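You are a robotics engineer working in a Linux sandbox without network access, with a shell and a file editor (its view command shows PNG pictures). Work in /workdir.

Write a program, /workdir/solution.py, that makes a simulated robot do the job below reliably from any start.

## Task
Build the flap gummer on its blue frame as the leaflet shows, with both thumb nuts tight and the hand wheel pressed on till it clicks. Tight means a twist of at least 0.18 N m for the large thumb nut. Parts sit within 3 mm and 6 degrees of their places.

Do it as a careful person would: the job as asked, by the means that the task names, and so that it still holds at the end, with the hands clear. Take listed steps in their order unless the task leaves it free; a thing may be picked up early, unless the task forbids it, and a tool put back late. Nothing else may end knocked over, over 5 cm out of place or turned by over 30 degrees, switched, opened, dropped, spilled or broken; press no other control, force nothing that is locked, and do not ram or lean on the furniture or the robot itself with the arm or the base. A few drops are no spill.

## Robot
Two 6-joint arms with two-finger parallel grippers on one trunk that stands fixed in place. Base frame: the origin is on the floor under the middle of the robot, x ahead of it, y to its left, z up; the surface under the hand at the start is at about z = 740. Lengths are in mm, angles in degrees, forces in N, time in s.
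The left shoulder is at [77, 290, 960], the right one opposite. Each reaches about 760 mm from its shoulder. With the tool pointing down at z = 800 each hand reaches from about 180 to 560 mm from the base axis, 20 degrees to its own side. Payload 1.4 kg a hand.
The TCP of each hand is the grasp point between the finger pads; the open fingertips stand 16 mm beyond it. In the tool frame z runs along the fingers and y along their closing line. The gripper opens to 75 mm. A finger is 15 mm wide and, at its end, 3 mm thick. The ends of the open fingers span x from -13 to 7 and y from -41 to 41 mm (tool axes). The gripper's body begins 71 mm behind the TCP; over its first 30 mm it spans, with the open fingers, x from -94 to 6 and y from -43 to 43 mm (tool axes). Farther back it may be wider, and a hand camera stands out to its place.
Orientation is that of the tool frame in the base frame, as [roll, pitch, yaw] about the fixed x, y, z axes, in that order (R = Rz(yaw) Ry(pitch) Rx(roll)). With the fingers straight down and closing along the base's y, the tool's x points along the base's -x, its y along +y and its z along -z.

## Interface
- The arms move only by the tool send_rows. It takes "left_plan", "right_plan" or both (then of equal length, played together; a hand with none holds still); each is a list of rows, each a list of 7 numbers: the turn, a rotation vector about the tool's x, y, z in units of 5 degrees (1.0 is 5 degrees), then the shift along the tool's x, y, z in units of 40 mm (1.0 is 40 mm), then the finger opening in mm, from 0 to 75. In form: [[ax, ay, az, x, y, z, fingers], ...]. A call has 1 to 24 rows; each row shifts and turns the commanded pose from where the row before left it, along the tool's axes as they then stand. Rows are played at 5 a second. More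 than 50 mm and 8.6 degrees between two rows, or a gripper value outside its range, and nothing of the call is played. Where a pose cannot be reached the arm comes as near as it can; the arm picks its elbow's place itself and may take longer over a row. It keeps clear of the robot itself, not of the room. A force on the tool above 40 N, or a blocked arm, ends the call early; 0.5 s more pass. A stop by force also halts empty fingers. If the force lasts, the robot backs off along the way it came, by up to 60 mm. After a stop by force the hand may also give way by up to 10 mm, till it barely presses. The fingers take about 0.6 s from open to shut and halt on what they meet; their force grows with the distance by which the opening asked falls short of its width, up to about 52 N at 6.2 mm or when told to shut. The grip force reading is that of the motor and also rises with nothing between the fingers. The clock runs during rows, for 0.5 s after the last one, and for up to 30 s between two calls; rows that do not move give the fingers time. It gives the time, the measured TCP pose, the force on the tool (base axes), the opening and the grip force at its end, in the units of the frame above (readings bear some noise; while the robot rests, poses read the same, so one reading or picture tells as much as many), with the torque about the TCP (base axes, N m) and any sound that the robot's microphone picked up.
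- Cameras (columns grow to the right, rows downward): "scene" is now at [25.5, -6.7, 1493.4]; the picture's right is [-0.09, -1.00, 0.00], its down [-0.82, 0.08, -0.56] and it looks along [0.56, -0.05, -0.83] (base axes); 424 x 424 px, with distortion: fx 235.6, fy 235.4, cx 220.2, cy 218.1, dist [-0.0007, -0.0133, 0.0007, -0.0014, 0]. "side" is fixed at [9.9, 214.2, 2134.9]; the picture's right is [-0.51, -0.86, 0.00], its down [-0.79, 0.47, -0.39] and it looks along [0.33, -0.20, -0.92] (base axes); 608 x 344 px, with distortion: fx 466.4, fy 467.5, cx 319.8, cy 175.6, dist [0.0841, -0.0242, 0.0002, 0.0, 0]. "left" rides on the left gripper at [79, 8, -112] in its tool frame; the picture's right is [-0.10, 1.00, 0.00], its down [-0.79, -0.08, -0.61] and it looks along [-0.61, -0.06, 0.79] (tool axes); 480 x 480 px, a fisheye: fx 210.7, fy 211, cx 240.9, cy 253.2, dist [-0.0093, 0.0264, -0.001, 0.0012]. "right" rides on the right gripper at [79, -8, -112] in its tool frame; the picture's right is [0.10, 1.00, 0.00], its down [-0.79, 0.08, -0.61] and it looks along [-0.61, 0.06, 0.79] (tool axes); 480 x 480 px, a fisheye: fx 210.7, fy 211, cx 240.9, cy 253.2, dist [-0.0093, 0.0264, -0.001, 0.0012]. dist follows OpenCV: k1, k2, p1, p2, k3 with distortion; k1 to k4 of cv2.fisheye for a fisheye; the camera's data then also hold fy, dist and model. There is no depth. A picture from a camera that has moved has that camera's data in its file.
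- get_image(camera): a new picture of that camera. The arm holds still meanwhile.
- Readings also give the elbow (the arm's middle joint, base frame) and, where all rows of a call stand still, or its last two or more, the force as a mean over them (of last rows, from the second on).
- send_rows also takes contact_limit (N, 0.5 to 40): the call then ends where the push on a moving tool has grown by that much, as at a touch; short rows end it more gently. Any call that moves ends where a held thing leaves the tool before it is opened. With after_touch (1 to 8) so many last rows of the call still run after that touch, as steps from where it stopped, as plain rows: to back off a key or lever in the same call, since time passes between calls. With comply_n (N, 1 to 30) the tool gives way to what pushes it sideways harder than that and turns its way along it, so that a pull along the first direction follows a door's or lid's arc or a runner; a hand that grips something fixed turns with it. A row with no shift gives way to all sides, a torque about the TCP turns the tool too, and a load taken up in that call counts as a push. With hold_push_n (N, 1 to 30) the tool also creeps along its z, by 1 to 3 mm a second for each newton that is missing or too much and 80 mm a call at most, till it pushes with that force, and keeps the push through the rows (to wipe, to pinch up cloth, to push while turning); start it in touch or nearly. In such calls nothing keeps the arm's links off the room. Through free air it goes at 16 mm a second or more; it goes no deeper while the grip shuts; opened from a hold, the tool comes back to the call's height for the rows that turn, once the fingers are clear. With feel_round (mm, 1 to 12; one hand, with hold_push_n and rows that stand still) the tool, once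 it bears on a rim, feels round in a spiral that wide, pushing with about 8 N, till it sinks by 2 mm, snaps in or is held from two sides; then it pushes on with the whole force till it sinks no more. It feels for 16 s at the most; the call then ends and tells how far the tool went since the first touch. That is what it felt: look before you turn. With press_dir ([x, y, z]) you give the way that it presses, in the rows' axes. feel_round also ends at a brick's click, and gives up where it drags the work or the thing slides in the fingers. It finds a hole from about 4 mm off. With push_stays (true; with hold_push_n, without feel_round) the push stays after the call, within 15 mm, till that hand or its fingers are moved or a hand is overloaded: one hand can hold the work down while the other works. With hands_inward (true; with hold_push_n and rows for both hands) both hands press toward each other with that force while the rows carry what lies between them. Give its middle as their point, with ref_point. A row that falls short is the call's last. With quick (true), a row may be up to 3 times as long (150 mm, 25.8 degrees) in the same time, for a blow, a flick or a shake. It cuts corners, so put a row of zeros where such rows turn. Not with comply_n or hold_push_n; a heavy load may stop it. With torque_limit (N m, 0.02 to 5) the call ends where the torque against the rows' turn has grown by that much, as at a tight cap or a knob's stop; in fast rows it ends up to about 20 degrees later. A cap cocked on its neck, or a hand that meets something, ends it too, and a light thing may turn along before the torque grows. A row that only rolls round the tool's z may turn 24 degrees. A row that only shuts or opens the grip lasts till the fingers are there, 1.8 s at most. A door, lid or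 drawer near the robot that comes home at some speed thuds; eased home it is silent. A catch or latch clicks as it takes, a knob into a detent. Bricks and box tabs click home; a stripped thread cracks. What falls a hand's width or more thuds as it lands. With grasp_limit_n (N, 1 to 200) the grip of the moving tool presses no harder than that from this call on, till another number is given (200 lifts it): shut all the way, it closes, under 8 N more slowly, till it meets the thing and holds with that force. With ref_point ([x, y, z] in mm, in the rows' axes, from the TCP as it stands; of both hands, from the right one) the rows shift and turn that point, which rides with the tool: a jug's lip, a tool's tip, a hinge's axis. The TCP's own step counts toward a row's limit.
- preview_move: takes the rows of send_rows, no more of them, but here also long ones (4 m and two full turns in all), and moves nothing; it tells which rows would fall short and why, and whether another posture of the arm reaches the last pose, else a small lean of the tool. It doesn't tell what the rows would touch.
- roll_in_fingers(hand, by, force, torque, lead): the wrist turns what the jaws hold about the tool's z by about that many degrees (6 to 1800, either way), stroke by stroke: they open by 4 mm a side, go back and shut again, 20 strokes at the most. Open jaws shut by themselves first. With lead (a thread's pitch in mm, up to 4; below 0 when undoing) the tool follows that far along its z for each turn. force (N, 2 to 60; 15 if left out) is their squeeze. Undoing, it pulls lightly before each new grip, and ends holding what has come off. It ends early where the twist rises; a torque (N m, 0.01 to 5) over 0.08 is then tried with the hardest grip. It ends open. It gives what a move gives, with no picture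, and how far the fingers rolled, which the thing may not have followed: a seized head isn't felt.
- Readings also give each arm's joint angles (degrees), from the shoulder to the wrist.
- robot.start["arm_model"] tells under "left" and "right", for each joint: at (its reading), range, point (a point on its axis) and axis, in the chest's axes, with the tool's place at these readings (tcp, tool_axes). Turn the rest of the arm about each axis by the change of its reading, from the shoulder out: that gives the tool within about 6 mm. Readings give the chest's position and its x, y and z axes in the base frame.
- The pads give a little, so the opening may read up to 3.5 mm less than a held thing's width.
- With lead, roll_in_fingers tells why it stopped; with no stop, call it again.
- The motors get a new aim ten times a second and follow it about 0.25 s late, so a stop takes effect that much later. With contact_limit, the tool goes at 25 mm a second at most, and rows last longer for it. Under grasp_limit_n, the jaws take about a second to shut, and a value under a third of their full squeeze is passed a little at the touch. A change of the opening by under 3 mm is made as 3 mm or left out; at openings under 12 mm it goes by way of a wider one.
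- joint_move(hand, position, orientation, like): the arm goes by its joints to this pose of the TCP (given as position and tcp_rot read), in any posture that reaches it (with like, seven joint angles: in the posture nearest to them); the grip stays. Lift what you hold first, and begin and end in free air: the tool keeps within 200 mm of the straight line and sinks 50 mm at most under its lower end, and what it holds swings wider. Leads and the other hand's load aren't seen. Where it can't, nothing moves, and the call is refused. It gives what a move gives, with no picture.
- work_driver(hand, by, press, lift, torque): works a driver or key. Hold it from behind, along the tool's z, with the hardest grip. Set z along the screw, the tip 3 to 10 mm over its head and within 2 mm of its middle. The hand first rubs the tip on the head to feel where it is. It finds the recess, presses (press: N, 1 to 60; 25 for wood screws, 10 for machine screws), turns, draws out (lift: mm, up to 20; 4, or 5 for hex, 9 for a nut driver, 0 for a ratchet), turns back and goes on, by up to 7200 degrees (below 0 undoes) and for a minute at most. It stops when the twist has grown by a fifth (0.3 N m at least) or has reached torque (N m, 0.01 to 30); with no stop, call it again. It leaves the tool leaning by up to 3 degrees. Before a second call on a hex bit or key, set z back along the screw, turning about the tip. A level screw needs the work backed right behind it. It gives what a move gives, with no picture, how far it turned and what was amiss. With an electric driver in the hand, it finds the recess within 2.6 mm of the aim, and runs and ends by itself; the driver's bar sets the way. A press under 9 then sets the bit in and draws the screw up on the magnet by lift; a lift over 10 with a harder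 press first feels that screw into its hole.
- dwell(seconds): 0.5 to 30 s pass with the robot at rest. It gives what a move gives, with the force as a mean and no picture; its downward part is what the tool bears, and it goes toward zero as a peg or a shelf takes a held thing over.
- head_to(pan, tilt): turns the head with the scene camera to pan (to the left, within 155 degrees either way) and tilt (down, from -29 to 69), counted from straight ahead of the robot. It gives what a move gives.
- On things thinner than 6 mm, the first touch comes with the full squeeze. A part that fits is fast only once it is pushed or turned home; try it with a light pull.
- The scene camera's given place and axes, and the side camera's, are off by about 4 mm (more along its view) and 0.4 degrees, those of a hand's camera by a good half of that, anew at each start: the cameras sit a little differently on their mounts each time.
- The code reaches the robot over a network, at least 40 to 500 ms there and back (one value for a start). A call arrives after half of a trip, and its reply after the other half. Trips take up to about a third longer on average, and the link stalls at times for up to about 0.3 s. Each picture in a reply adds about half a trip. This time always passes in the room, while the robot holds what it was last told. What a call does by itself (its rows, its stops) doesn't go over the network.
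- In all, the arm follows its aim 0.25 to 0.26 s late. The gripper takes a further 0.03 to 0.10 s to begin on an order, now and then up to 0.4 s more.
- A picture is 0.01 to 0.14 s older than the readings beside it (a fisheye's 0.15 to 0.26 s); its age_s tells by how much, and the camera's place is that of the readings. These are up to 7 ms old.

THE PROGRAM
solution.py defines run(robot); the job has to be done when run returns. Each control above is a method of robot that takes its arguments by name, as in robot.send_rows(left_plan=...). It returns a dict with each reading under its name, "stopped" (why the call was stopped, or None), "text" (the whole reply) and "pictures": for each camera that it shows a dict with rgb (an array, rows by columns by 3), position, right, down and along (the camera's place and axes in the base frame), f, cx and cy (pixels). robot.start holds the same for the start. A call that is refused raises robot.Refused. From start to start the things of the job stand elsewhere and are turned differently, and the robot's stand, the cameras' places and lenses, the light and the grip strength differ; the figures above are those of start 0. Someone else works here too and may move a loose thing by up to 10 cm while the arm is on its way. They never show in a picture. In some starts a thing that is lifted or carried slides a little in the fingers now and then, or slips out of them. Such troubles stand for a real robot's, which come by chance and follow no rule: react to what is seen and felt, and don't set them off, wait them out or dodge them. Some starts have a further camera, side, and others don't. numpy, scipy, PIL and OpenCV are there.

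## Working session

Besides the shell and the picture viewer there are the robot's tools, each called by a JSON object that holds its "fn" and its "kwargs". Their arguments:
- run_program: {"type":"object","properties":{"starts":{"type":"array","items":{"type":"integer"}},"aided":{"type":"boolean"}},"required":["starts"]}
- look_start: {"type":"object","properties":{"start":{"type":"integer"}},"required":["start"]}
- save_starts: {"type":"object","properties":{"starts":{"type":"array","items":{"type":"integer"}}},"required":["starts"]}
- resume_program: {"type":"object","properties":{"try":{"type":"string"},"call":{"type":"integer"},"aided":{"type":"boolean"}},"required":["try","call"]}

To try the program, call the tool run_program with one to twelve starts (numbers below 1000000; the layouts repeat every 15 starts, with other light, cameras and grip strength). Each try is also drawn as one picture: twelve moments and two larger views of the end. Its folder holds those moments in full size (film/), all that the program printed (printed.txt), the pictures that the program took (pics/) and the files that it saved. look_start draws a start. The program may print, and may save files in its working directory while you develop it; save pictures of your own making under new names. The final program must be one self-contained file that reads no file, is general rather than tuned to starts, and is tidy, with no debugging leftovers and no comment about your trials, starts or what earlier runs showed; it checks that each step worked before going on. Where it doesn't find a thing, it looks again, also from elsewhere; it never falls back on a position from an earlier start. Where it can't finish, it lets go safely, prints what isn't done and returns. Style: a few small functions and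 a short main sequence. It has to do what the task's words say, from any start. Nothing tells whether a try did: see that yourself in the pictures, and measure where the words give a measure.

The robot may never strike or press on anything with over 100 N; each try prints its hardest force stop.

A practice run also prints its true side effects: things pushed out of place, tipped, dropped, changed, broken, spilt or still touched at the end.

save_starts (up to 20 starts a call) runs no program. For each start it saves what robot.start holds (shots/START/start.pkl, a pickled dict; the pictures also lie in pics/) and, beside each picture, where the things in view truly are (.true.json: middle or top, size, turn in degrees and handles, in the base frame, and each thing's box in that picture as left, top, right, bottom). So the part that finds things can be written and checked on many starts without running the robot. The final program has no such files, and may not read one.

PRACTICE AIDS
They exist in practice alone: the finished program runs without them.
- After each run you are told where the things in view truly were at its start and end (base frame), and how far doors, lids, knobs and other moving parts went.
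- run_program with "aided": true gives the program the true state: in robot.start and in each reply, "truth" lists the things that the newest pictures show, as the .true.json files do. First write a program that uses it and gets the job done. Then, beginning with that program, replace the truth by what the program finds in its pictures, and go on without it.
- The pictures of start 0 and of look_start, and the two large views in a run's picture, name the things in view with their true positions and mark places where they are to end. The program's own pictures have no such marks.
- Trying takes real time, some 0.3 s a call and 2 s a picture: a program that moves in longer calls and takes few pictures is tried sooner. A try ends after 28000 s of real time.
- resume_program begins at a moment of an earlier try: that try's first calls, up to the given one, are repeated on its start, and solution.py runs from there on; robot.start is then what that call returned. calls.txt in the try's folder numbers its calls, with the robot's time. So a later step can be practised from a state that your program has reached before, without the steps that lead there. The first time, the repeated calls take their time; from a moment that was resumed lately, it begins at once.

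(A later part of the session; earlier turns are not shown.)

View /workdir/v/sides0.png

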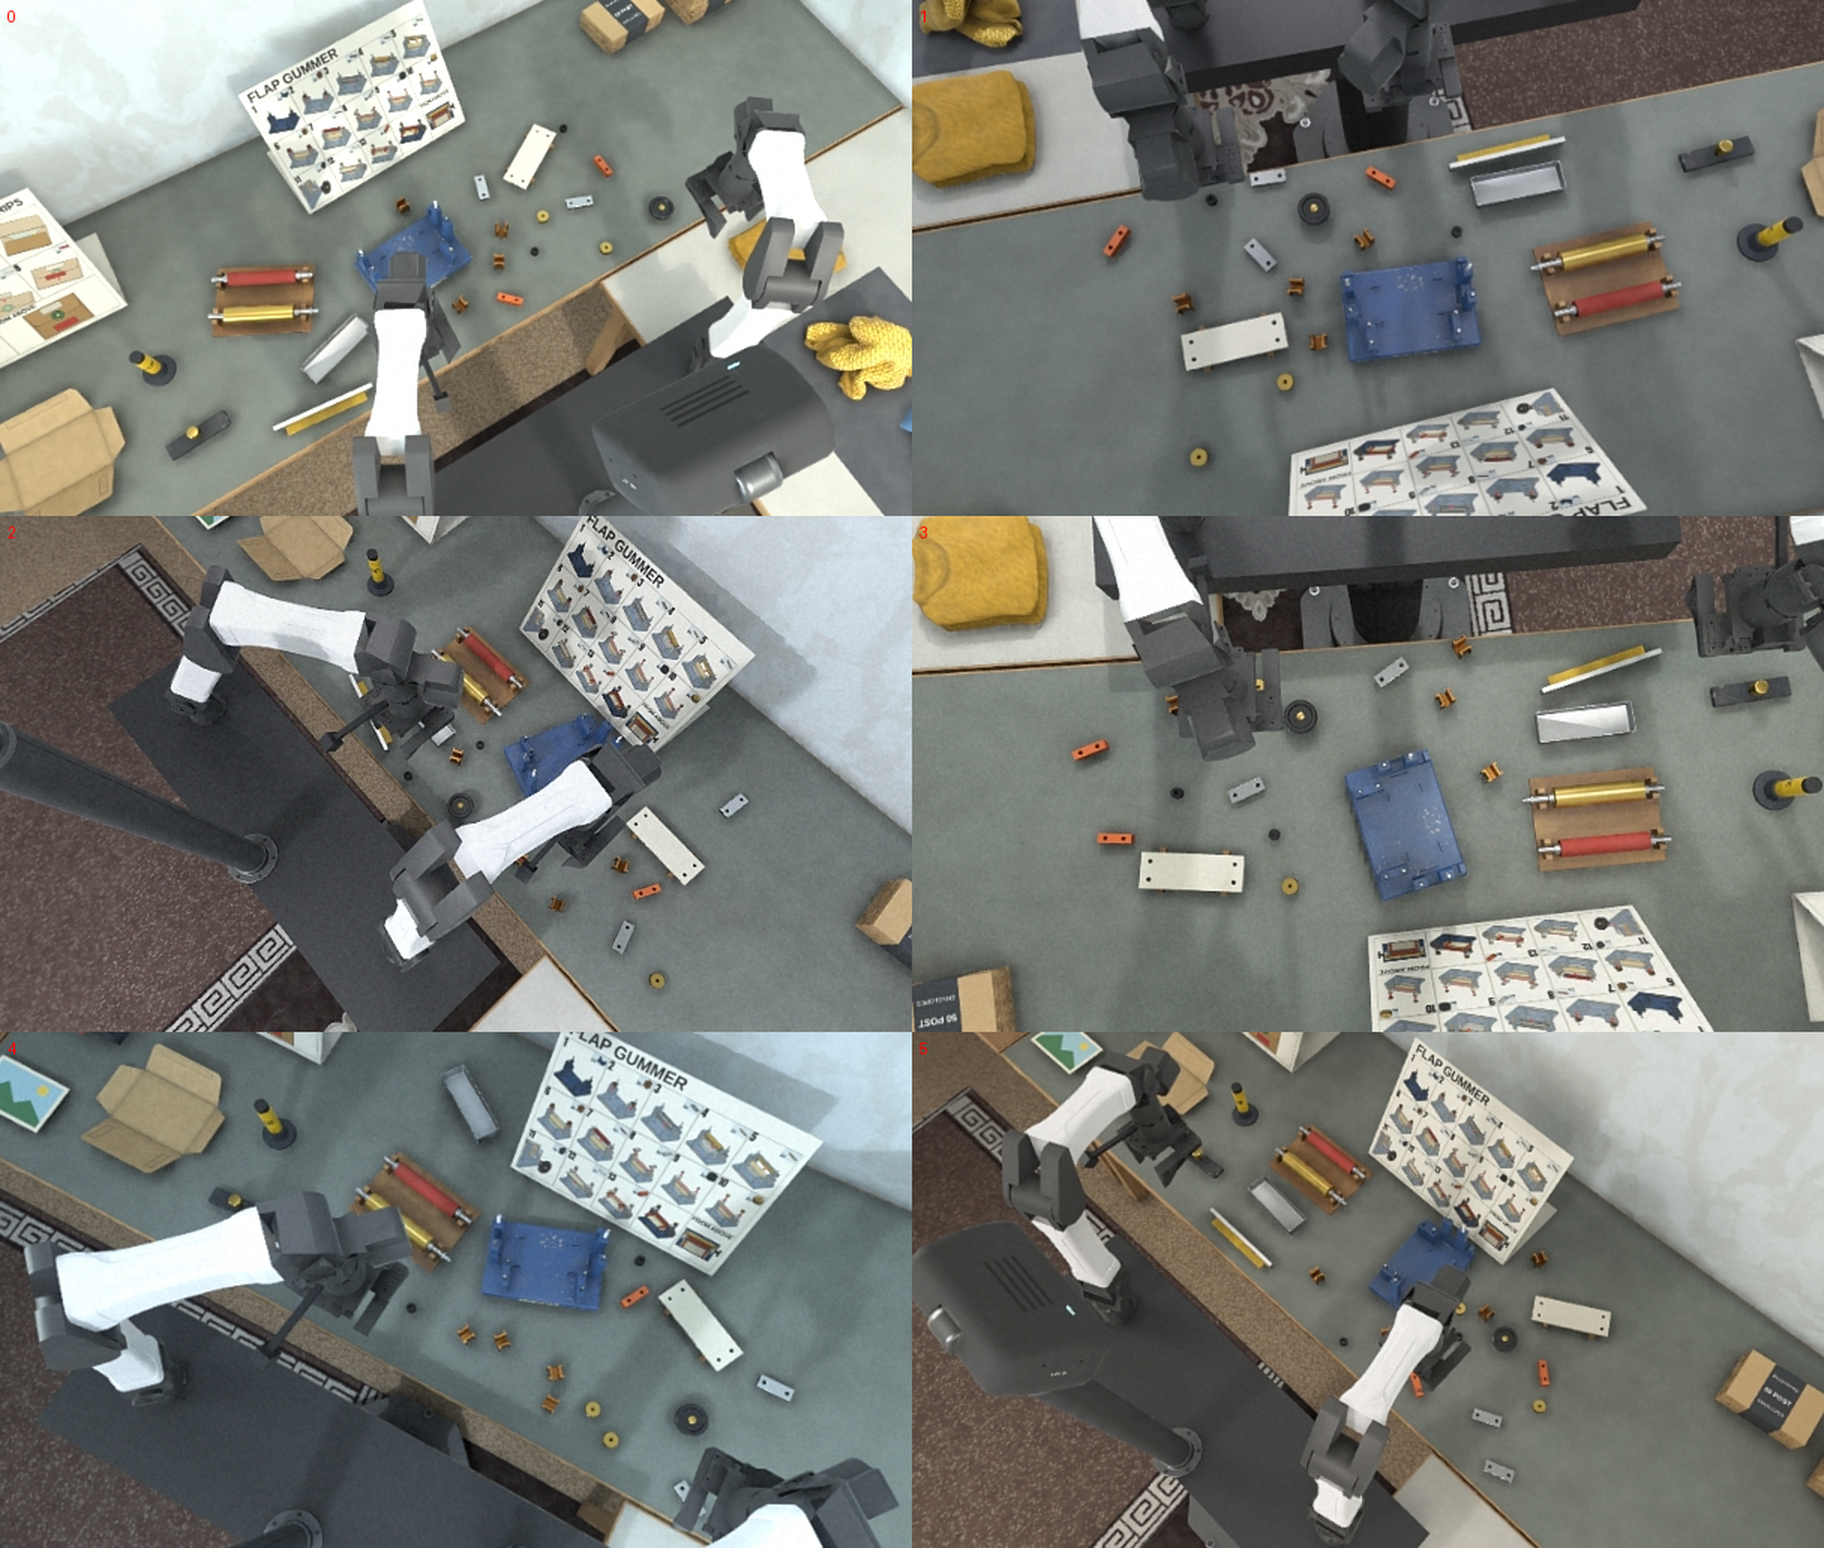

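View /workdir/v/sides1.png

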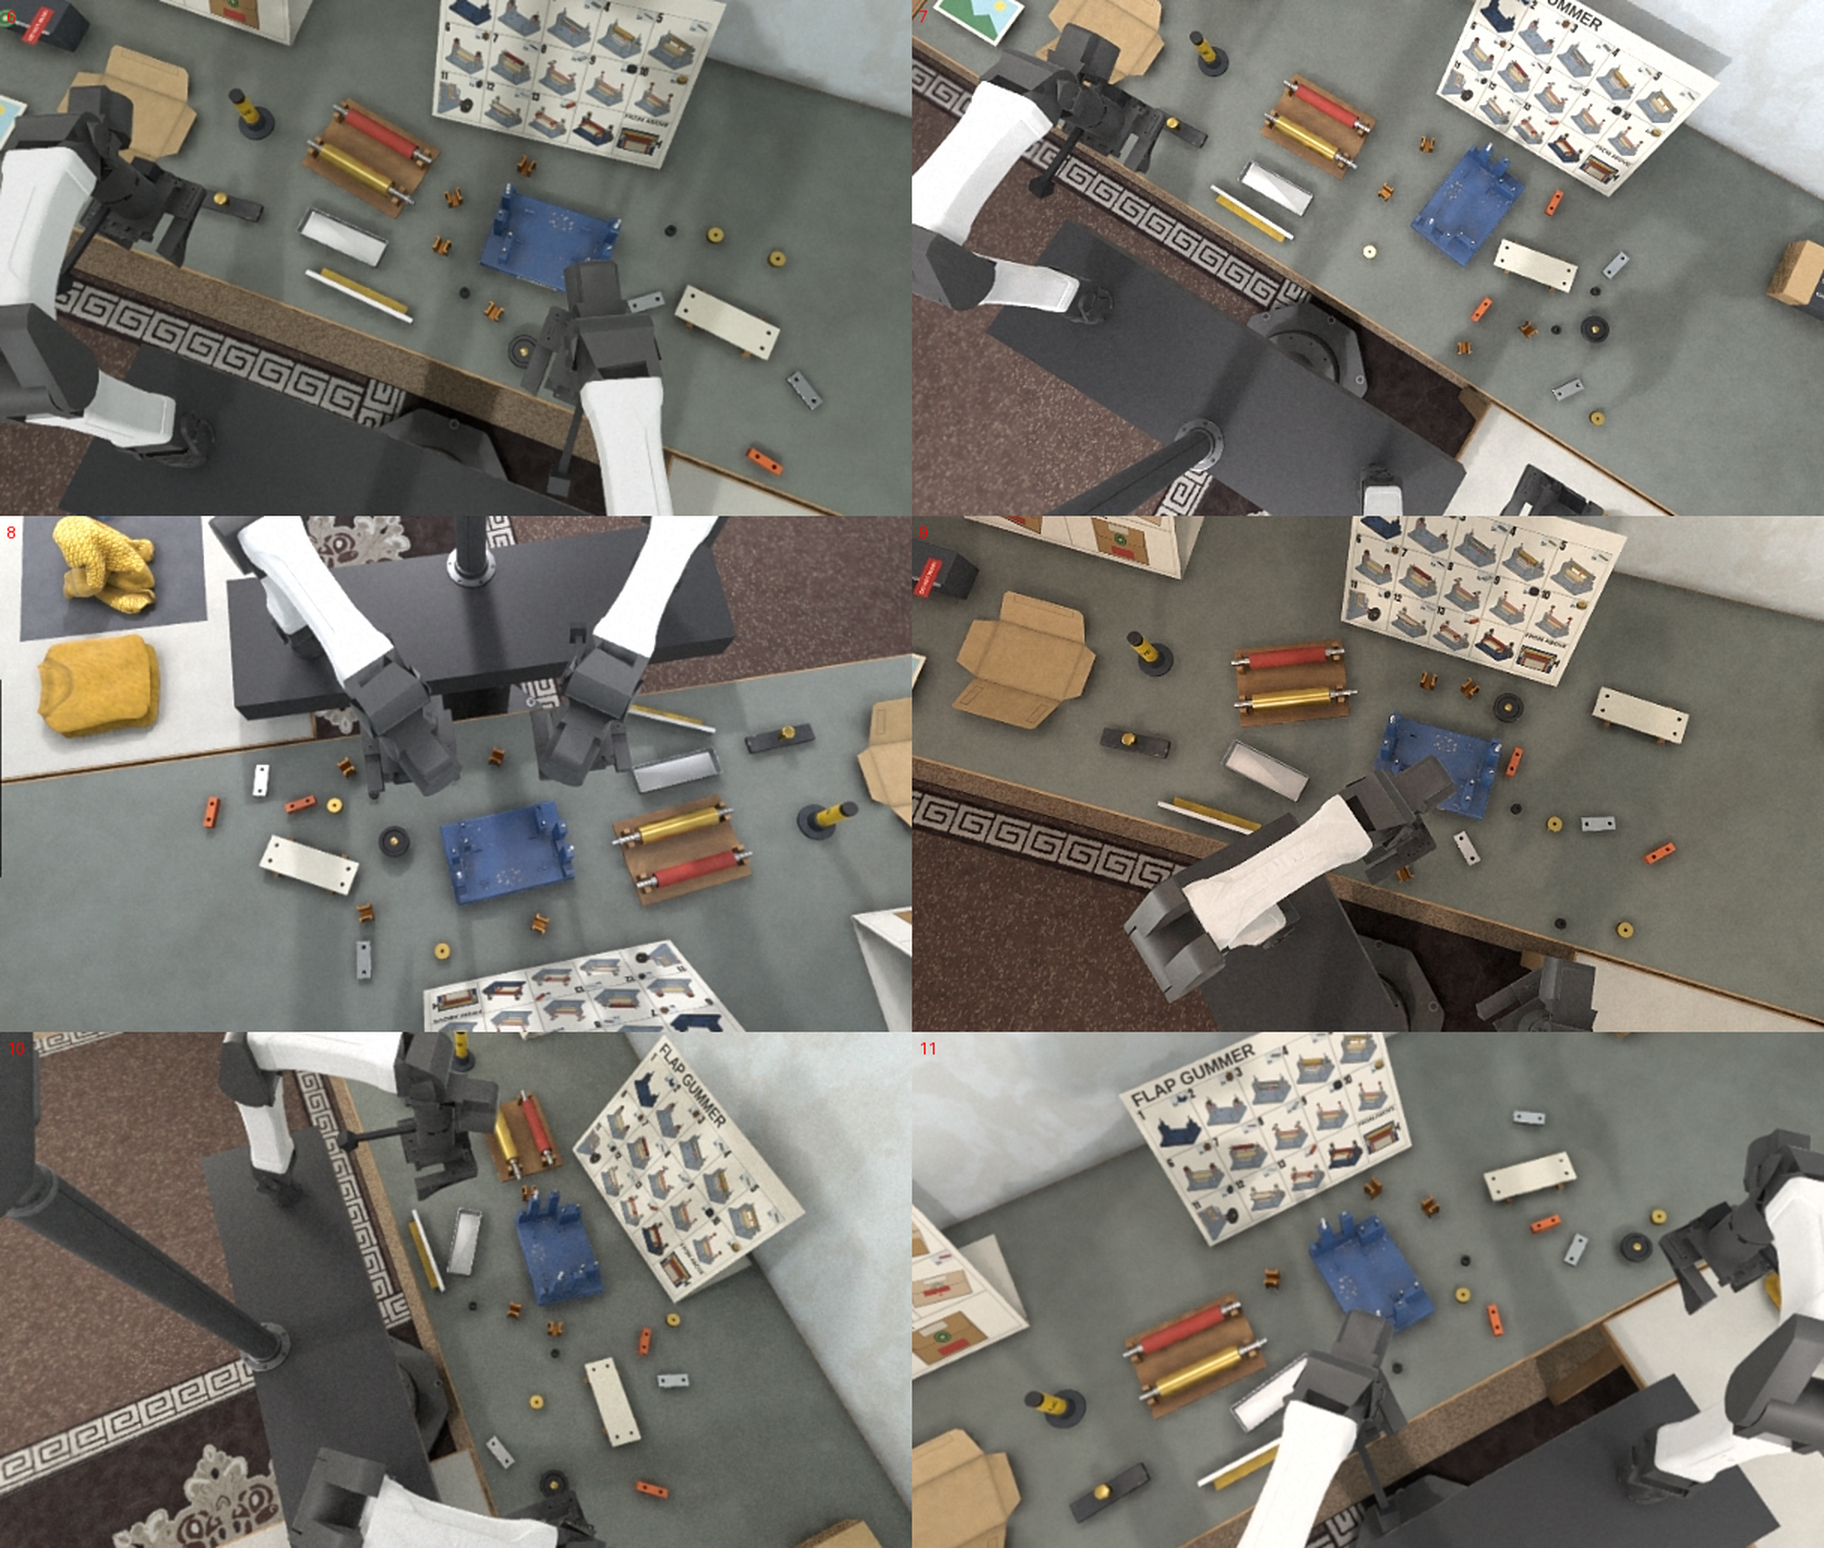

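{"fn": "look_start", "kwargs": {"start": 2}}

```text
time: 0.0
left_position: [266.7, -41.8, 977.0]
left_tcp_rot: [-178.5, -0.4, 178.8]
left_force: [0.4, 1.2, 0.5]
left_wrist_torque: [0.01, 0.01, 0.02]
left_width: 74.9
left_grip_force: 0.0
left_joint angles: [53.3, 35.0, 0.0, 59.5, 84.5, 88.8, 52.2]
left_elbow: [161.9, 162.1, 1175.9]
right_position: [340.7, -353.1, 972.5]
right_tcp_rot: [-179.6, 0.9, -178.8]
right_force: [-0.4, -0.1, 0.5]
right_wrist_torque: [0.01, -0.01, 0.02]
right_width: 74.9
right_grip_force: 0.1
right_joint angles: [-9.0, 11.5, 0.0, 93.4, 74.1, 90.2, -10.2]
right_elbow: [132.0, -311.0, 1218.9]
chest position: [-0.1, -0.2, 960.0]
chest axes: [[1.0, 0.0, 0.0], [0.0, 1.0, 0.0], [0.0, 0.0, 1.0]]
head pan, tilt: [-22.4, 61.0]
pictures: runs/002_start2/pics/000_scene.png, runs/002_start2/pics/000_right.png, runs/002_start2/pics/000_left.png, runs/002_start2/pics/000_side.png
```

View /workdir/runs/002_start2/pics/000_side.png

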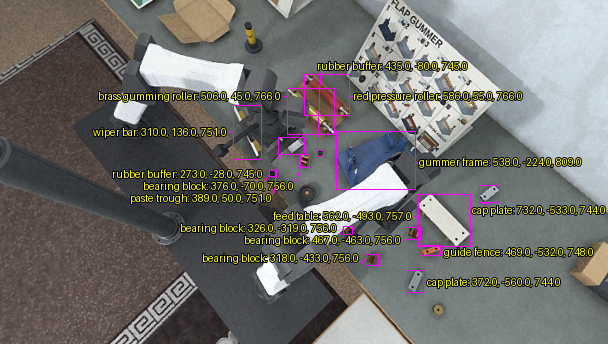

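```bash
cd /workdir; ls -R runs; python3 - <<'E'
import json,glob,pickle
import numpy as np
for s in range(15):
    th={}
    for f in glob.glob(f'/workdir/shots/{s}/pics/*.true.json'):
        for t in json.load(open(f))['things']:
            th[(t['name'],tuple(t['centre']))]=t
    print('start',s)
    print('   '+'; '.join(f"{t['name'].split()[0][:4]} {t['centre'][0]:.0f},{t['centre'][1]:.0f},{t['yaw']:.0f}" for k,t in sorted(th.items())))
E
```

```text
runs:
002_start2

runs/002_start2:
pics

runs/002_start2/pics:
000_left.json
000_left.png
000_right.json
000_right.png
000_scene.json
000_scene.png
000_side.json
000_side.png
start 0
   bear 441,5,10; bear 482,-116,-122; bear 544,-161,144; bear 706,-4,-88; bras 628,358,152; cap 517,-348,-21; cap 661,-180,72; feed 669,-313,-58; guid 400,-93,135; guid 565,-443,-89; gumm 578,40,-84; past 490,264,107; red 702,328,152; rubb 468,-199,-131; rubb 697,-424,19; wipe 388,338,-96
start 1
   bear 456,-95,-155; bear 502,-399,99; bear 512,-218,75; bear 607,-198,172; bras 555,269,-178; cap 314,-234,-2; cap 445,-268,-58; feed 578,-327,-88; guid 353,-47,137; guid 377,-492,-130; gumm 585,-46,86; past 412,175,-90; red 634,280,-178; rubb 334,-333,148; rubb 470,59,125; wipe 348,170,-88
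start 2
   bear 318,-433,26; bear 326,-319,99; bear 376,-70,-61; bear 467,-463,25; bras 506,45,-178; cap 372,-560,108; cap 732,-533,85; feed 562,-493,-92; guid 469,-532,-115; guid 585,-361,-102; gumm 538,-224,160; past 389,50,89; red 586,55,-178; rubb 273,-28,28; rubb 435,-80,-126; wipe 310,136,75
start 3
   bear 267,110,-62; bear 326,-356,-77; bear 349,77,25; bear 475,140,-151; bras 521,294,-179; cap 297,-7,32; cap 471,-255,-160; feed 595,-345,-97; guid 388,-497,-162; guid 532,-463,-6; gumm 546,-4,13; past 405,297,-88; red 601,304,-179; rubb 468,-366,134; rubb 546,-215,132; wipe 316,328,-76
start 4
   bear 320,-253,88; bear 357,-68,-26; bear 371,-236,-145; bear 377,-129,140; bras 481,129,170; cap 292,-524,149; cap 528,-579,1; feed 567,-422,-117; guid 361,-584,-176; guid 561,-302,-119; gumm 538,-131,-70; past 758,140,56; red 561,123,170; rubb 356,44,12; rubb 629,-282,18; wipe 364,232,101
start 5
   bear 400,103,-10; bear 404,-105,145; bear 586,-226,-8; bear 762,-229,-118; bras 563,285,-179; cap 351,-456,20; cap 415,-372,-155; feed 703,-363,-61; guid 369,-221,149; guid 567,-398,137; gumm 567,-58,-176; past 463,295,-95; red 643,295,-179; rubb 332,-43,41; rubb 508,-215,-95; wipe 342,293,-91
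start 6
   bear 405,-39,-12; bear 482,85,178; bear 571,97,-142; bear 670,-3,170; bras 555,265,169; cap 461,-550,144; cap 511,-273,-143; feed 523,-404,-97; guid 331,-516,-12; guid 356,-289,93; gumm 548,-88,-89; past 438,251,-94; red 635,257,169; rubb 421,20,146; rubb 647,-276,-8; wipe 359,183,85
start 7
   bear 351,-328,35; bear 451,-419,159; bear 538,-26,85; bear 671,-46,20; bras 546,162,-178; cap 392,-549,58; cap 659,-505,-102; feed 571,-366,-79; guid 436,-320,84; guid 705,-333,93; gumm 603,-186,-6; past 425,172,-88; red 626,173,-178; rubb 482,-470,44; rubb 592,-498,46; wipe 349,185,-91
start 8
   bear 265,-275,117; bear 285,-4,-121; bear 524,-268,-84; bear 588,20,-122; bras 459,277,-173; cap 261,-431,-99; cap 598,-280,85; feed 428,-355,-117; guid 307,-518,76; guid 317,-364,-168; gumm 459,-14,-86; past 358,313,-84; red 537,296,-173; rubb 301,-89,-180; rubb 315,-235,100; wipe 249,309,-114
start 9
   bear 255,387,-144; bear 280,260,89; bear 491,544,-136; bear 550,494,-164; bras 263,629,-112; cap 400,245,179; cap 625,171,63; feed 792,302,-48; guid 552,338,129; guid 688,77,-90; gumm 423,399,-45; past 153,540,-56; red 286,706,-112; rubb 476,56,-151; rubb 513,263,66; wipe 37,510,133
start 10
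   bear 418,-64,-37; bear 425,322,-52; bear 482,-128,-116; bear 548,181,-109; bras 546,326,177; cap 292,-313,-161; cap 660,-302,72; feed 528,-298,-95; guid 529,-468,55; guid 642,-212,145; gumm 553,26,83; past 375,120,-120; red 626,330,177; rubb 343,-20,-10; rubb 465,-173,-94; wipe 287,128,-90
start 11
   bear 344,16,55; bear 618,-272,-80; bear 627,42,-122; bear 701,-197,-164; bras 532,206,178; cap 424,-464,34; cap 696,-532,145; feed 585,-464,-102; guid 379,-267,73; guid 492,-441,-7; gumm 544,-111,2; past 441,118,-80; red 612,212,178; rubb 385,-79,-56; rubb 500,-280,135; wipe 359,187,-90
start 12
   bear 382,181,-80; bear 421,137,-178; bear 434,-51,92; bear 492,153,55; bras 564,305,171; cap 423,-316,-22; cap 452,-418,-137; feed 601,-289,-82; guid 520,-195,-166; guid 791,-199,-110; gumm 592,-6,109; past 459,334,-90; red 644,301,171; rubb 355,-79,-163; rubb 469,-165,-105; wipe 381,363,-95
start 13
   bear 343,-164,35; bear 359,72,-154; bear 384,-291,-107; bear 386,178,-172; bras 515,295,-171; cap 437,-440,-4; cap 530,-261,-172; feed 560,-403,-67; guid 549,-185,76; guid 634,-255,-138; gumm 547,-9,31; past 408,287,-98; red 593,315,-171; rubb 357,-434,-88; rubb 360,-91,-113; wipe 322,348,89
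start 14
   bear 296,-274,29; bear 345,-196,25; bear 633,-40,70; bear 664,-247,-98; bras 499,188,172; cap 412,-320,-5; cap 624,-383,-159; feed 514,-362,-86; guid 304,-99,9; guid 537,-486,99; gumm 494,-136,-82; past 402,72,-87; red 579,184,172; rubb 512,-608,-94; rubb 640,-540,-45; wipe 305,149,-97
```

```bash
mkdir -p /workdir/dev; cd /workdir; cat > dev/base.py <<'E'
import numpy as np, cv2, json, pickle
from scipy.spatial.transform import Rotation as Rot
def rpy(a): return Rot.from_euler('xyz',a,degrees=True).as_matrix()
def to_rpy(R): return Rot.from_matrix(R).as_euler('xyz',degrees=True)
def rv(v): return Rot.from_rotvec(v).as_matrix()
def T(R=np.eye(3),p=(0,0,0)):
    M=np.eye(4);M[:3,:3]=R;M[:3,3]=p;return M
def inv(M): return T(M[:3,:3].T,-M[:3,:3].T@M[:3,3])
def Rz(a): return rv([0,0,np.radians(a)])
def Ry(a): return rv([0,np.radians(a),0])
def Rx(a): return rv([np.radians(a),0,0])
def cam_pose(c):
    R=np.array([c['right'],c['down'],c['along']],float).T
    u,_,vt=np.linalg.svd(R);return T(u@vt,c['position'])
def project(c,P):
    P=np.atleast_2d(P);x,y,z=P.T;k=c['dist']
    if c['model']=='fisheye':
        r=np.hypot(x,y)+1e-12;t=np.arctan2(r,z);t2=t*t
        s=t*(1+t2*(k[0]+t2*(k[1]+t2*(k[2]+t2*k[3]))))/r
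        a,b=x*s,y*s
    else:
        x,y=x/z,y/z;r2=x*x+y*y;g=1+r2*(k[0]+r2*(k[1]+r2*k[4]))
        a=x*g+2*k[2]*x*y+k[3]*(r2+2*x*x);b=y*g+k[2]*(r2+2*y*y)+2*k[3]*x*y
    return np.stack([c['f']*a+c['cx'],c['fy']*b+c['cy']],-1)
def rays(c,uv):
    uv=np.atleast_2d(np.array(uv,float));a=(uv[:,0]-c['cx'])/c['f'];b=(uv[:,1]-c['cy'])/c['fy'];k=c['dist']
    if c['model']=='fisheye':
        r=np.hypot(a,b)+1e-12;t=r.copy()
        for _ in range(12):
            t2=t*t;t=r/(1+t2*(k[0]+t2*(k[1]+t2*(k[2]+t2*k[3]))))
        return np.stack([a/r*np.sin(t),b/r*np.sin(t),np.cos(t)],-1)
    x,y=a.copy(),b.copy()
    for _ in range(12):
        r2=x*x+y*y;g=1+r2*(k[0]+r2*(k[1]+r2*k[4]))
        x,y=(a-2*k[2]*x*y-k[3]*(r2+2*x*x))/g,(b-k[2]*(r2+2*y*y)-2*k[3]*x*y)/g
    d=np.stack([x,y,np.ones_like(x)],-1);return d/np.linalg.norm(d,axis=1)[:,None]
def on_plane(c,uv,z,M=None):
    M=cam_pose(c) if M is None else M
    d=rays(c,uv)@M[:3,:3].T;return M[:3,3]+d*((z-M[2,3])/d[:,2])[:,None]
class Arm:
    def __init__(s,start,hand):
        m=start['arm_model'][hand];ix=[0,1,3,4,5,6]
        s.at=np.array(m['at'])[ix];s.rng=np.array(m['range'])[ix]
        s.pt=np.array(m['point'])[ix]+start['chest position'];s.ax=np.array(m['axis'])[ix]
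        s.ax/=np.linalg.norm(s.ax,axis=1)[:,None]
        u,_,vt=np.linalg.svd(np.array(m['tool_axes']).T)
        s.M=T(u@vt,np.array(m['tcp'])+start['chest position'])
    def fk(s,q,jac=False):
        M=np.eye(4);A=[];P=[]
        for i in range(6):
            A.append(M[:3,:3]@s.ax[i]);P.append(M[:3,:3]@s.pt[i]+M[:3,3])
            R=cv2.Rodrigues(s.ax[i]*np.radians(q[i]-s.at[i]))[0];M=M@T(R,s.pt[i]-R@s.pt[i])
        M=M@s.M
        if not jac: return M
        A=np.array(A);return M,np.vstack([np.cross(A,M[:3,3]-np.array(P)).T,A.T]),np.array(P)
    def ik(s,G,q=None):
        if q is None:
            d=G[:3,3]-s.pt[0];q=np.array([-np.degrees(np.arctan2(d[1],d[0]))*np.sign(-s.ax[0][2]),40,70,60,90,0.])
        q=np.array(q,float)
        for _ in range(60):
            M,J,_=s.fk(q,True);e=np.r_[G[:3,3]-M[:3,3],200*cv2.Rodrigues(G[:3,:3]@M[:3,:3].T)[0].ravel()]
            if np.abs(e).max()<.02:break
            J[3:]*=200;dq=np.degrees(np.linalg.solve(J.T@J+25*np.eye(6),J.T@e))
            q=np.clip(q+dq*min(1,25/np.abs(dq).max()),s.rng[:,0],s.rng[:,1])
        return q,np.linalg.norm(e)
E
cat > /tmp/t.py <<'E'
import sys;sys.path.insert(0,'/workdir/dev')
from base import *
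st=pickle.load(open('/workdir/shots/0/start.pkl','rb'))
for h in ('left','right'):
    a=Arm(st,h);print(a.fk(a.at).round(3)); print(rpy(st[h+'_tcp_rot']).round(3))
    print(a.fk(np.zeros(6)+[0,0,90,90,90,0],True)[2].round(1),a.fk(np.zeros(6)+[0,0,90,90,90,0]).round(2))
    print(a.fk(np.zeros(6)+[0,90,2,0,90,0],True)[2].round(1),a.fk(np.zeros(6)+[0,90,2,0,90,0]).round(2))
a=Arm(st,'left')
for z in (750,800,880):
  for tilt in (0,10,20,30,40):
    row=[]
    for yaw in (0,45,90,110):
        ok=[r for r in range(100,800,10) if a.ik(T(Ry(-tilt)@Rz(yaw)@rpy([180,0,180]),[60+r,300,z]))[1]<.5]
        row.append((min(ok),max(ok)) if ok else None)
    print(z,tilt,row)
st=pickle.load(open('/workdir/shots/9/start.pkl','rb'))
c=st['pictures']['side']
print(on_plane(c,[((1342-912)/1.5,(622-516)/1.5),((1557-912)/1.5,(685-516)/1.5)],740))
st=pickle.load(open('/workdir/shots/0/start.pkl','rb'))
c=st['pictures']['side']
print(on_plane(c,[(100+428/4,570/4),(100+840/4,320/4)],740))
E
python3 /tmp/t.py
```

```text
[[-1.000e+00  1.400e-02  1.000e-02  3.032e+02]
 [ 1.400e-02  1.000e+00 -3.000e-03  1.412e+02]
 [-1.000e-02 -3.000e-03 -1.000e+00  9.712e+02]
 [ 0.000e+00  0.000e+00  0.000e+00  1.000e+00]]
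[[-1.     0.014  0.01 ]
 [ 0.014  1.    -0.004]
 [-0.01  -0.003 -1.   ]]
[[  60.1  300.   919.3]
 [  80.1  300.   960.2]
 [  80.2  300.  1224.2]
 [ 325.1  299.9 1284.2]
 [ 364.6  300.  1210.2]
 [ 325.1  300.  1174.9]] [[-1.0000e+00  0.0000e+00  0.0000e+00  2.8108e+02]
 [ 0.0000e+00  1.0000e+00  0.0000e+00  3.0000e+02]
 [-0.0000e+00  0.0000e+00 -1.0000e+00  1.0439e+03]
 [ 0.0000e+00  0.0000e+00  0.0000e+00  1.0000e+00]]
[[  60.1  300.   919.3]
 [  80.1  300.   960.2]
 [ 344.1  299.9  960.1]
 [ 591.   299.9 1011.6]
 [ 666.3  300.  1048.5]
 [ 700.2  300.  1007.8]] [[-3.0000e-02  0.0000e+00  1.0000e+00  8.2959e+02]
 [ 0.0000e+00  1.0000e+00 -0.0000e+00  2.9998e+02]
 [-1.0000e+00  0.0000e+00 -3.0000e-02  9.5917e+02]
 [ 0.0000e+00  0.0000e+00  0.0000e+00  1.0000e+00]]
[[-1.000e+00  1.300e-02 -2.400e-02  2.521e+02]
 [ 1.300e-02  1.000e+00 -5.000e-03 -4.732e+02]
 [ 2.400e-02 -5.000e-03 -1.000e+00  9.694e+02]
 [ 0.000e+00  0.000e+00  0.000e+00  1.000e+00]]
[[-1.     0.012 -0.023]
 [ 0.012  1.    -0.005]
 [ 0.023 -0.005 -1.   ]]
[[  60.1 -300.   919.3]
 [  80.1 -300.   960.2]
 [  80.1 -300.  1224.2]
 [ 325.1 -300.  1284.2]
 [ 364.6 -300.1 1210.2]
 [ 325.1 -300.  1174.9]] [[-1.00000e+00  0.00000e+00 -0.00000e+00  2.81070e+02]
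 [ 0.00000e+00  1.00000e+00  0.00000e+00 -2.99960e+02]
 [ 0.00000e+00  0.00000e+00 -1.00000e+00  1.04395e+03]
 [ 0.00000e+00  0.00000e+00  0.00000e+00  1.00000e+00]]
[[  60.1 -300.   919.3]
 [  80.1 -300.   960.2]
 [ 344.1 -300.   960.2]
 [ 591.1 -300.  1011.6]
 [ 666.5 -300.1 1048.5]
 [ 700.3 -300.  1007.8]] [[-3.0000e-02  0.0000e+00  1.0000e+00  8.2966e+02]
 [-0.0000e+00  1.0000e+00 -0.0000e+00 -3.0002e+02]
 [-1.0000e+00 -0.0000e+00 -3.0000e-02  9.5920e+02]
 [ 0.0000e+00  0.0000e+00  0.0000e+00  1.0000e+00]]
750 0 [(100, 490), (100, 500), (100, 530), (110, 540)]
750 10 [(100, 530), (110, 540), (140, 570), (150, 590)]
750 20 [(140, 570), (150, 580), (180, 610), (200, 630)]
750 30 [(190, 610), (200, 620), (220, 650), (240, 660)]
750 40 [(230, 650), (240, 660), (250, 680), (260, 700)]
800 0 [(100, 480), (100, 490), (100, 520), (100, 540)]
800 10 [(100, 520), (100, 540), (100, 570), (110, 580)]
800 20 [(100, 570), (110, 580), (150, 610), (170, 620)]
800 30 [(150, 610), (170, 620), (200, 650), (220, 660)]
800 40 [(210, 650), (220, 660), (250, 680), (270, 700)]
880 0 [(100, 460), (100, 470), (100, 500), (100, 520)]
880 10 [(100, 500), (100, 520), (100, 550), (100, 560)]
880 20 [(100, 550), (100, 560), (100, 590), (100, 610)]
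880 30 [(100, 590), (100, 600), (100, 630), (100, 650)]
880 40 [(100, 640), (100, 650), (100, 670), (100, 690)]
[[412.52166404 723.88977722 740.        ]
 [701.77424486 420.37612727 740.        ]]
[[ 806.47928679  177.04850538  740.        ]
 [ 844.45111243 -241.43254071  740.        ]]
```

```bash
cd /workdir; cat >> dev/base.py <<'E'
def tri(obs):
    A=np.zeros((3,3));b=np.zeros(3);L=[]
    for M,d in obs:
        d=M[:3,:3]@d;Q=np.eye(3)-np.outer(d,d);A+=Q;b+=Q@M[:3,3];L.append((Q,M[:3,3]))
    p=np.linalg.solve(A,b);return p,[round(float(np.linalg.norm(Q@(p-o))),2) for Q,o in L]
E
cat > /tmp/t.py <<'E'
import sys;sys.path.insert(0,'/workdir/dev')
from base import *
st=pickle.load(open('/workdir/shots/0/start.pkl','rb'))
c=st['pictures']['side'];s=st['pictures']['scene']
for a,b in (((237,255),(438,127)),((840,320),(972,447))):
    print(tri([(cam_pose(c),rays(c,(100+a[0]/4,a[1]/4))[0]),(cam_pose(s),rays(s,(60+b[0]/5,70+b[1]/5))[0])]))
E
python3 /tmp/t.py
```

```text
(array([ 953.75912581,  190.36199732, 1003.96836056]), [1.17, 1.17])
(array([ 842.98618075, -241.34412777,  742.72767823]), [0.76, 0.76])
```

```bash
cd /workdir; cat > dev/mk.sh <<'E'
#!/bin/bash
# usage: mk.sh files... -> solution.py
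cd /workdir; cat "$@" > solution.py
E
chmod +x dev/mk.sh
cat > dev/e1.py <<'E'
import os,time
def run(robot):
    print(os.getcwd(), os.listdir('.'), os.path.exists('/workdir/dev/base.py'), os.cpu_count())
    print([a for a in dir(robot) if not a.startswith('_')])
    a=Arm(robot.start,'left')
    A=np.array([412,724,740.]);B=np.array([702,420,740.]);u=(B-A)/420;h=np.array([-0.724,-0.69,0]);
    up=-h*0.49+np.array([0,0,.872]);n=np.cross(u,up)
    print(n)
    r=robot.send_rows(left_plan=[[0,0,0,0,0,-1,75]])
    print(r['text'],list(r.keys()),list(r.get('pictures',{})))
    for row,v in enumerate((215,130,48)):
        cols=range(5) if row%2==0 else range(4,-1,-1)
        for col in cols:
            P=A+u*(46+82*col)+up*v
            z=-n; x=-up
            R=np.array([x,np.cross(z,x),z]).T@Ry(-20)
            cam=P+n*125+up*10
            p=cam-R@[79,8,-112]
            q,e=a.ik(T(R,p))
            print(row,col,p.round(),q.round(),round(e,1),'clear',((p+R@[0,0,16]-A)@n).round())
            try:
                r=robot.joint_move(hand='left',position=p.tolist(),orientation=to_rpy(R).tolist())
                if col==0 and row==0: print(r['text'])
                print(r['time'],r['left_position'],r['stopped'])
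                r=robot.get_image(camera='left')
                if col==0 and row==0: print(r['text'],list(r.keys()))
            except robot.Refused as ex: print('refused',ex)
E
dev/mk.sh dev/base.py dev/e1.py
```

```text
(no output)
```

{"fn": "run_program", "kwargs": {"starts": [9], "aided": true}}

```text
start 9: the program ran to its end; ended at 16 s after 30 calls; force stops 0; side effects: none; picture: runs/003_start9/film.png
truly, at the start (base frame, mm): gummer frame middle [423.0, 399.0, 809.0], turned -45.0 degrees; bearing block middle [255.0, 387.0, 756.0], turned -144.0 degrees; bearing block middle [550.0, 494.0, 756.0], turned -164.0 degrees; bearing block middle [280.0, 260.0, 756.0], turned 89.0 degrees; bearing block middle [491.0, 544.0, 756.0], turned -136.0 degrees; brass gumming roller middle [263.0, 629.0, 766.0], turned -112.0 degrees; red pressure roller middle [286.0, 706.0, 766.0], turned -112.0 degrees; paste trough middle [153.0, 540.0, 751.0], turned -56.0 degrees; wiper bar middle [37.0, 510.0, 751.0], turned 133.0 degrees; feed table middle [792.0, 302.0, 757.0], turned -48.0 degrees; guide fence middle [552.0, 338.0, 748.0], turned 129.0 degrees; cap plate middle [400.0, 245.0, 744.0], turned 179.0 degrees; rubber buffer middle [476.0, 56.0, 745.0], turned -151.0 degrees; guide fence middle [688.0, 77.0, 748.0], turned -90.0 degrees; cap plate middle [625.0, 171.0, 744.0], turned 63.0 degrees; rubber buffer middle [513.0, 263.0, 745.0], turned 66.0 degrees
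truly, at the end (base frame, mm): gummer frame middle [423.0, 399.0, 809.0], turned -45.0 degrees; bearing block middle [255.0, 387.0, 756.0], turned -144.0 degrees; bearing block middle [550.0, 494.0, 756.0], turned -164.0 degrees; bearing block middle [280.0, 260.0, 756.0], turned 89.0 degrees; bearing block middle [491.0, 544.0, 756.0], turned -136.0 degrees; brass gumming roller middle [263.0, 629.0, 766.0], turned -112.0 degrees; red pressure roller middle [286.0, 706.0, 766.0], turned -112.0 degrees; paste trough middle [153.0, 540.0, 751.0], turned -56.0 degrees; wiper bar middle [37.0, 510.0, 751.0], turned 133.0 degrees; feed table middle [792.0, 302.0, 757.0], turned -48.0 degrees; guide fence middle [552.0, 338.0, 748.0], turned 129.0 degrees; cap plate middle [400.0, 245.0, 744.0], turned 179.0 degrees; rubber buffer middle [476.0, 56.0, 745.0], turned -151.0 degrees; guide fence middle [688.0, 77.0, 748.0], turned -90.0 degrees; cap plate middle [625.0, 171.0, 744.0], turned 63.0 degrees; rubber buffer middle [513.0, 263.0, 745.0], turned 66.0 degrees
t_torque', 'right_width', 'right_grip_force', 'right_joint angles', 'right_elbow', "left joints allow a turn about the tool's z of", 'chest position', 'chest axes', 'head pan, tilt', 'truth', 'pictures'] []
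0 0 [ 540.  771. 1057.] [-45.  40.  68.  -9.  89.  -0.] 0.0 clear 32.0
time: 2.1
left_position: [520.0, 773.6, 1039.8]
left_tcp_rot: [174.4, 75.6, -140.4]
left_force: [-5.4, -3.3, -0.5]
left_wrist_torque: [-0.08, 0.09, -0.09]
left_width: 74.9
left_grip_force: 0.1
left_joint angles: [-45.8, 39.2, 0.0, 69.7, -4.6, 89.5, -1.5]
left_elbow: [190.1, 433.9, 1165.1]
right_position: [272.8, 8.4, 973.1]
right_tcp_rot: [179.4, 1.0, -178.9]
right_force: [-0.2, 0.1, -0.2]
right_wrist_torque: [0.04, 0.03, 0.01]
right_width: 74.9
right_grip_force: 0.0
right_joint angles: [50.4, 28.6, 0.0, 70.2, 80.2, 90.3, 49.3]
right_elbow: [152.9, -186.9, 1192.0]
chest position: [0.1, 0.1, 960.0]
chest axes: [[1.0, 0.0002, 0.0], [-0.0002, 1.0, 0.0001], [0.0, -0.0001, 1.0]]
head pan, tilt: [42.2, 55.7]
2.1 [520.0, 773.6, 1039.8] None
taken ['stopped', 'text', 'taken', 'truth', 'pictures']
0 1 [ 596.  712. 1057.] [-36.  42.  66.  -8.  98.   1.] 0.0 clear 32.0
3.2 [600.9, 695.6, 1066.9] None
0 2 [ 653.  652. 1057.] [-27.  47.  57.  -4. 106.   3.] 0.0 clear 32.0
4.4 [657.6, 640.1, 1073.9] None
0 3 [ 709.  593. 1057.] [-19.  59.  35.   6. 114.   4.] 0.0 clear 32.0
5.6 [714.5, 581.5, 1075.8] None
0 4 [ 766.  533. 1057.] [-12.  64.  28.   9. 121.   6.] 29.2 clear 32.0
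refused it found no way there; nothing moved
1 4 [736. 505. 983.] [-10.  59.  51.  -9. 123.   6.] 0.0 clear 32.0
6.8 [737.1, 488.6, 982.9] None
1 3 [679. 564. 983.] [-17.  47.  73. -20. 116.   5.] 0.0 clear 32.0
7.9 [674.0, 570.9, 953.7] None
1 2 [623. 623. 983.] [-26.  40.  85. -26. 108.   3.] 0.0 clear 32.0
8.9 [615.4, 633.6, 957.0] None
1 1 [566. 683. 983.] [-35.  37.  92. -29.  99.   1.] 0.0 clear 32.0
9.9 [558.0, 693.5, 958.5] None
1 0 [509. 742. 983.] [-45.  35.  94. -30.  89.  -0.] 0.0 clear 32.0
10.9 [500.9, 752.7, 958.6] None
2 0 [480. 714. 912.] [-45.  37. 111. -49.  89.  -0.] 0.0 clear 32.0
12.1 [473.4, 716.7, 896.4] None
2 1 [537. 655. 912.] [-34.  38. 109. -48.  99.   2.] 0.0 clear 32.0
13.1 [541.5, 641.7, 905.0] None
2 2 [594. 596. 912.] [-24.  41. 103. -44. 109.   3.] 0.0 clear 32.0
14.1 [600.6, 585.1, 931.5] None
2 3 [650. 536. 912.] [-15.  47.  91. -38. 118.   5.] 0.0 clear 32.0
15.1 [655.7, 526.1, 930.0] None
2 4 [707. 477. 912.] [ -7.  56.  74. -28. 126.   7.] 0.0 clear 32.0
16.3 [712.0, 468.1, 931.6] None
```

```bash
cd /workdir; ls runs/003_start9 runs/003_start9/*/; head -c 2500 runs/003_start9/printed.txt; head runs/003_start9/calls.txt; python3 -c "
from PIL import Image
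import glob
fs=sorted(glob.glob('runs/003_start9/pics/*left.png'))[1:]
W=Image.new('RGB',(480*4,330*4))
for i,f in enumerate(fs): W.paste(Image.open(f).crop((0,0,480,330)),((i%4)*480,(i//4)*330))
W.save('v/a.png')"
```

```text
runs/003_start9:
calls.txt
film
film.png
pics
printed.txt
solution.py

runs/003_start9/film/:
00_0s.png
01_0s.png
02_6s.png
03_6s.png
04_6s.png
05_11s.png
06_11s.png
07_16s.png
08_16s.png
09_16s.png
10_16s.png
11_16s.png

runs/003_start9/pics/:
000_left.json
000_left.png
000_right.json
000_right.png
000_scene.json
000_scene.png
000_side.json
000_side.png
003_left.json
003_left.png
005_left.json
005_left.png
007_left.json
007_left.png
010_left.json
010_left.png
013_left.json
013_left.png
015_left.json
015_left.png
017_left.json
017_left.png
019_left.json
019_left.png
022_left.json
022_left.png
024_left.json
024_left.png
026_left.json
026_left.png
028_left.json
028_left.png
030_left.json
030_left.png
033_left.json
033_left.png
/workdir/runs/003_start9 ['.link', 'solution.py', 'printed.txt', 'pics'] True 2
['Refused', 'start']
[-0.6311619  -0.60209524  0.49022867]
time: 0.8
left_position: [240.7, 323.2, 1006.9]
left_tcp_rot: [178.7, 3.2, 178.6]
left_force: [-1.9, -1.0, -1.9]
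left_wrist_torque: [-0.01, -0.09, 0.01]
left_width: 74.9
left_grip_force: 0.1
left_joint angles: [-4.9, -12.8, 0.0, 109.3, 80.2, 90.9, -6.3]
left_elbow: [21.9, 297.1, 1217.1]
right_position: [272.8, 8.3, 973.1]
right_tcp_rot: [179.4, 1.0, -178.9]
right_force: [0.5, -0.2, -0.1]
right_wrist_torque: [-0.01, 0.04, 0.0]
right_width: 74.9
right_grip_force: 0.1
right_joint angles: [50.4, 28.6, 0.0, 70.2, 80.2, 90.3, 49.3]
right_elbow: [152.9, -186.9, 1192.0]
left joints allow a turn about the tool's z of: [120.0, -130.0]
chest position: [0.1, 0.1, 960.0]
chest axes: [[1.0, 0.0, 0.0], [0.0, 1.0, 0.0], [0.0, 0.0, 1.0]]
head pan, tilt: [42.2, 55.7] ['stopped', 'text', 'time', 'left_position', 'left_tcp_rot', 'left_force', 'left_wrist_torque', 'left_width', 'left_grip_force', 'left_joint angles', 'left_elbow', 'right_position', 'right_tcp_rot', 'right_force', 'right_wrist_torque', 'right_width', 'right_grip_force', 'right_joint angles', 'right_elbow', "left joints allow a turn about the tool's z of", 'chest position', 'chest axes', 'head pan, tilt', 'truth', 'pictures'] []
0 0 [ 540.  771. 1057.] [-45.  40.  68.  -9.  89.  -0.] 0.0 clear 32.0
time: 2.1
left_position: [520.0, 773.6, 1039.8]
left_tcp_rot: [174.4, 75.6, -140.4]
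left_force: [-5.4, -3.3, -0.5]
left_wrist_torque: [-0.08, 0.09, -0.09]
left_width: 74.9
left_grip_force: 0.1
left_joint angles: [-45.8, 39.2, 0.0, 69.7, -4.6, 89.5, -1.5]
left_elbow: [190.1, 433.9, 1165.1]
right_position: [272.8, 8.4, 973.1]
right_tcp_rot: [179.4, 1.0, -178.9]
right_force: [-0.2, 0.1, -0.2]
right_wrist_torque: [0.04, 0.03, 0.01]
right_width: 74.9
right_grip_force: 0.0
right_joint angles: [50.4, 28.6, 0.0, 70.2, 80.2, 90.3, 49.3]
right_elbow: [152.9, -186.9, 1192.0]
chest position: [0.1, 0.1, 960.0]
chest axes: [[1.0, 0.0002, 0.0], [-0.0002, 1.0, 0.0001], [0.0, -0.0001, 1.0]]
head pan, tilt: [42.2, 55.7]
2.1 [520.0, 773.6, 1039.8] None
taken ['stopped', 'text', 'taken', 'truth', 'pictures']
0 1 [ 596.  712. 1057.] [-36.  42.  66.  -8.  98.   1.] 0.0 clear 32.0
3.2 [600.9, 695.6, 1066.9] None
0 2 [ 653.  652. 1057.] [-27.  47.  57.  -4. 106.   3.] 0.0 clear 32.0
4.4 [657.6, 640.1, 1073.9] None
0 3 [ 709.  593. 1057.] [-19.  59.  35.   6. 114.   4.] 0.0 clear 32.0
5.6 [714.5, 581.5, 101 0.8 s send_rows
2 2.1 s joint_move
3 2.3 s get_image
4 3.2 s joint_move
5 3.5 s get_image
6 4.4 s joint_move
7 4.5 s get_image
8 5.6 s joint_move
9 5.7 s get_image
10 6.8 s joint_move
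```

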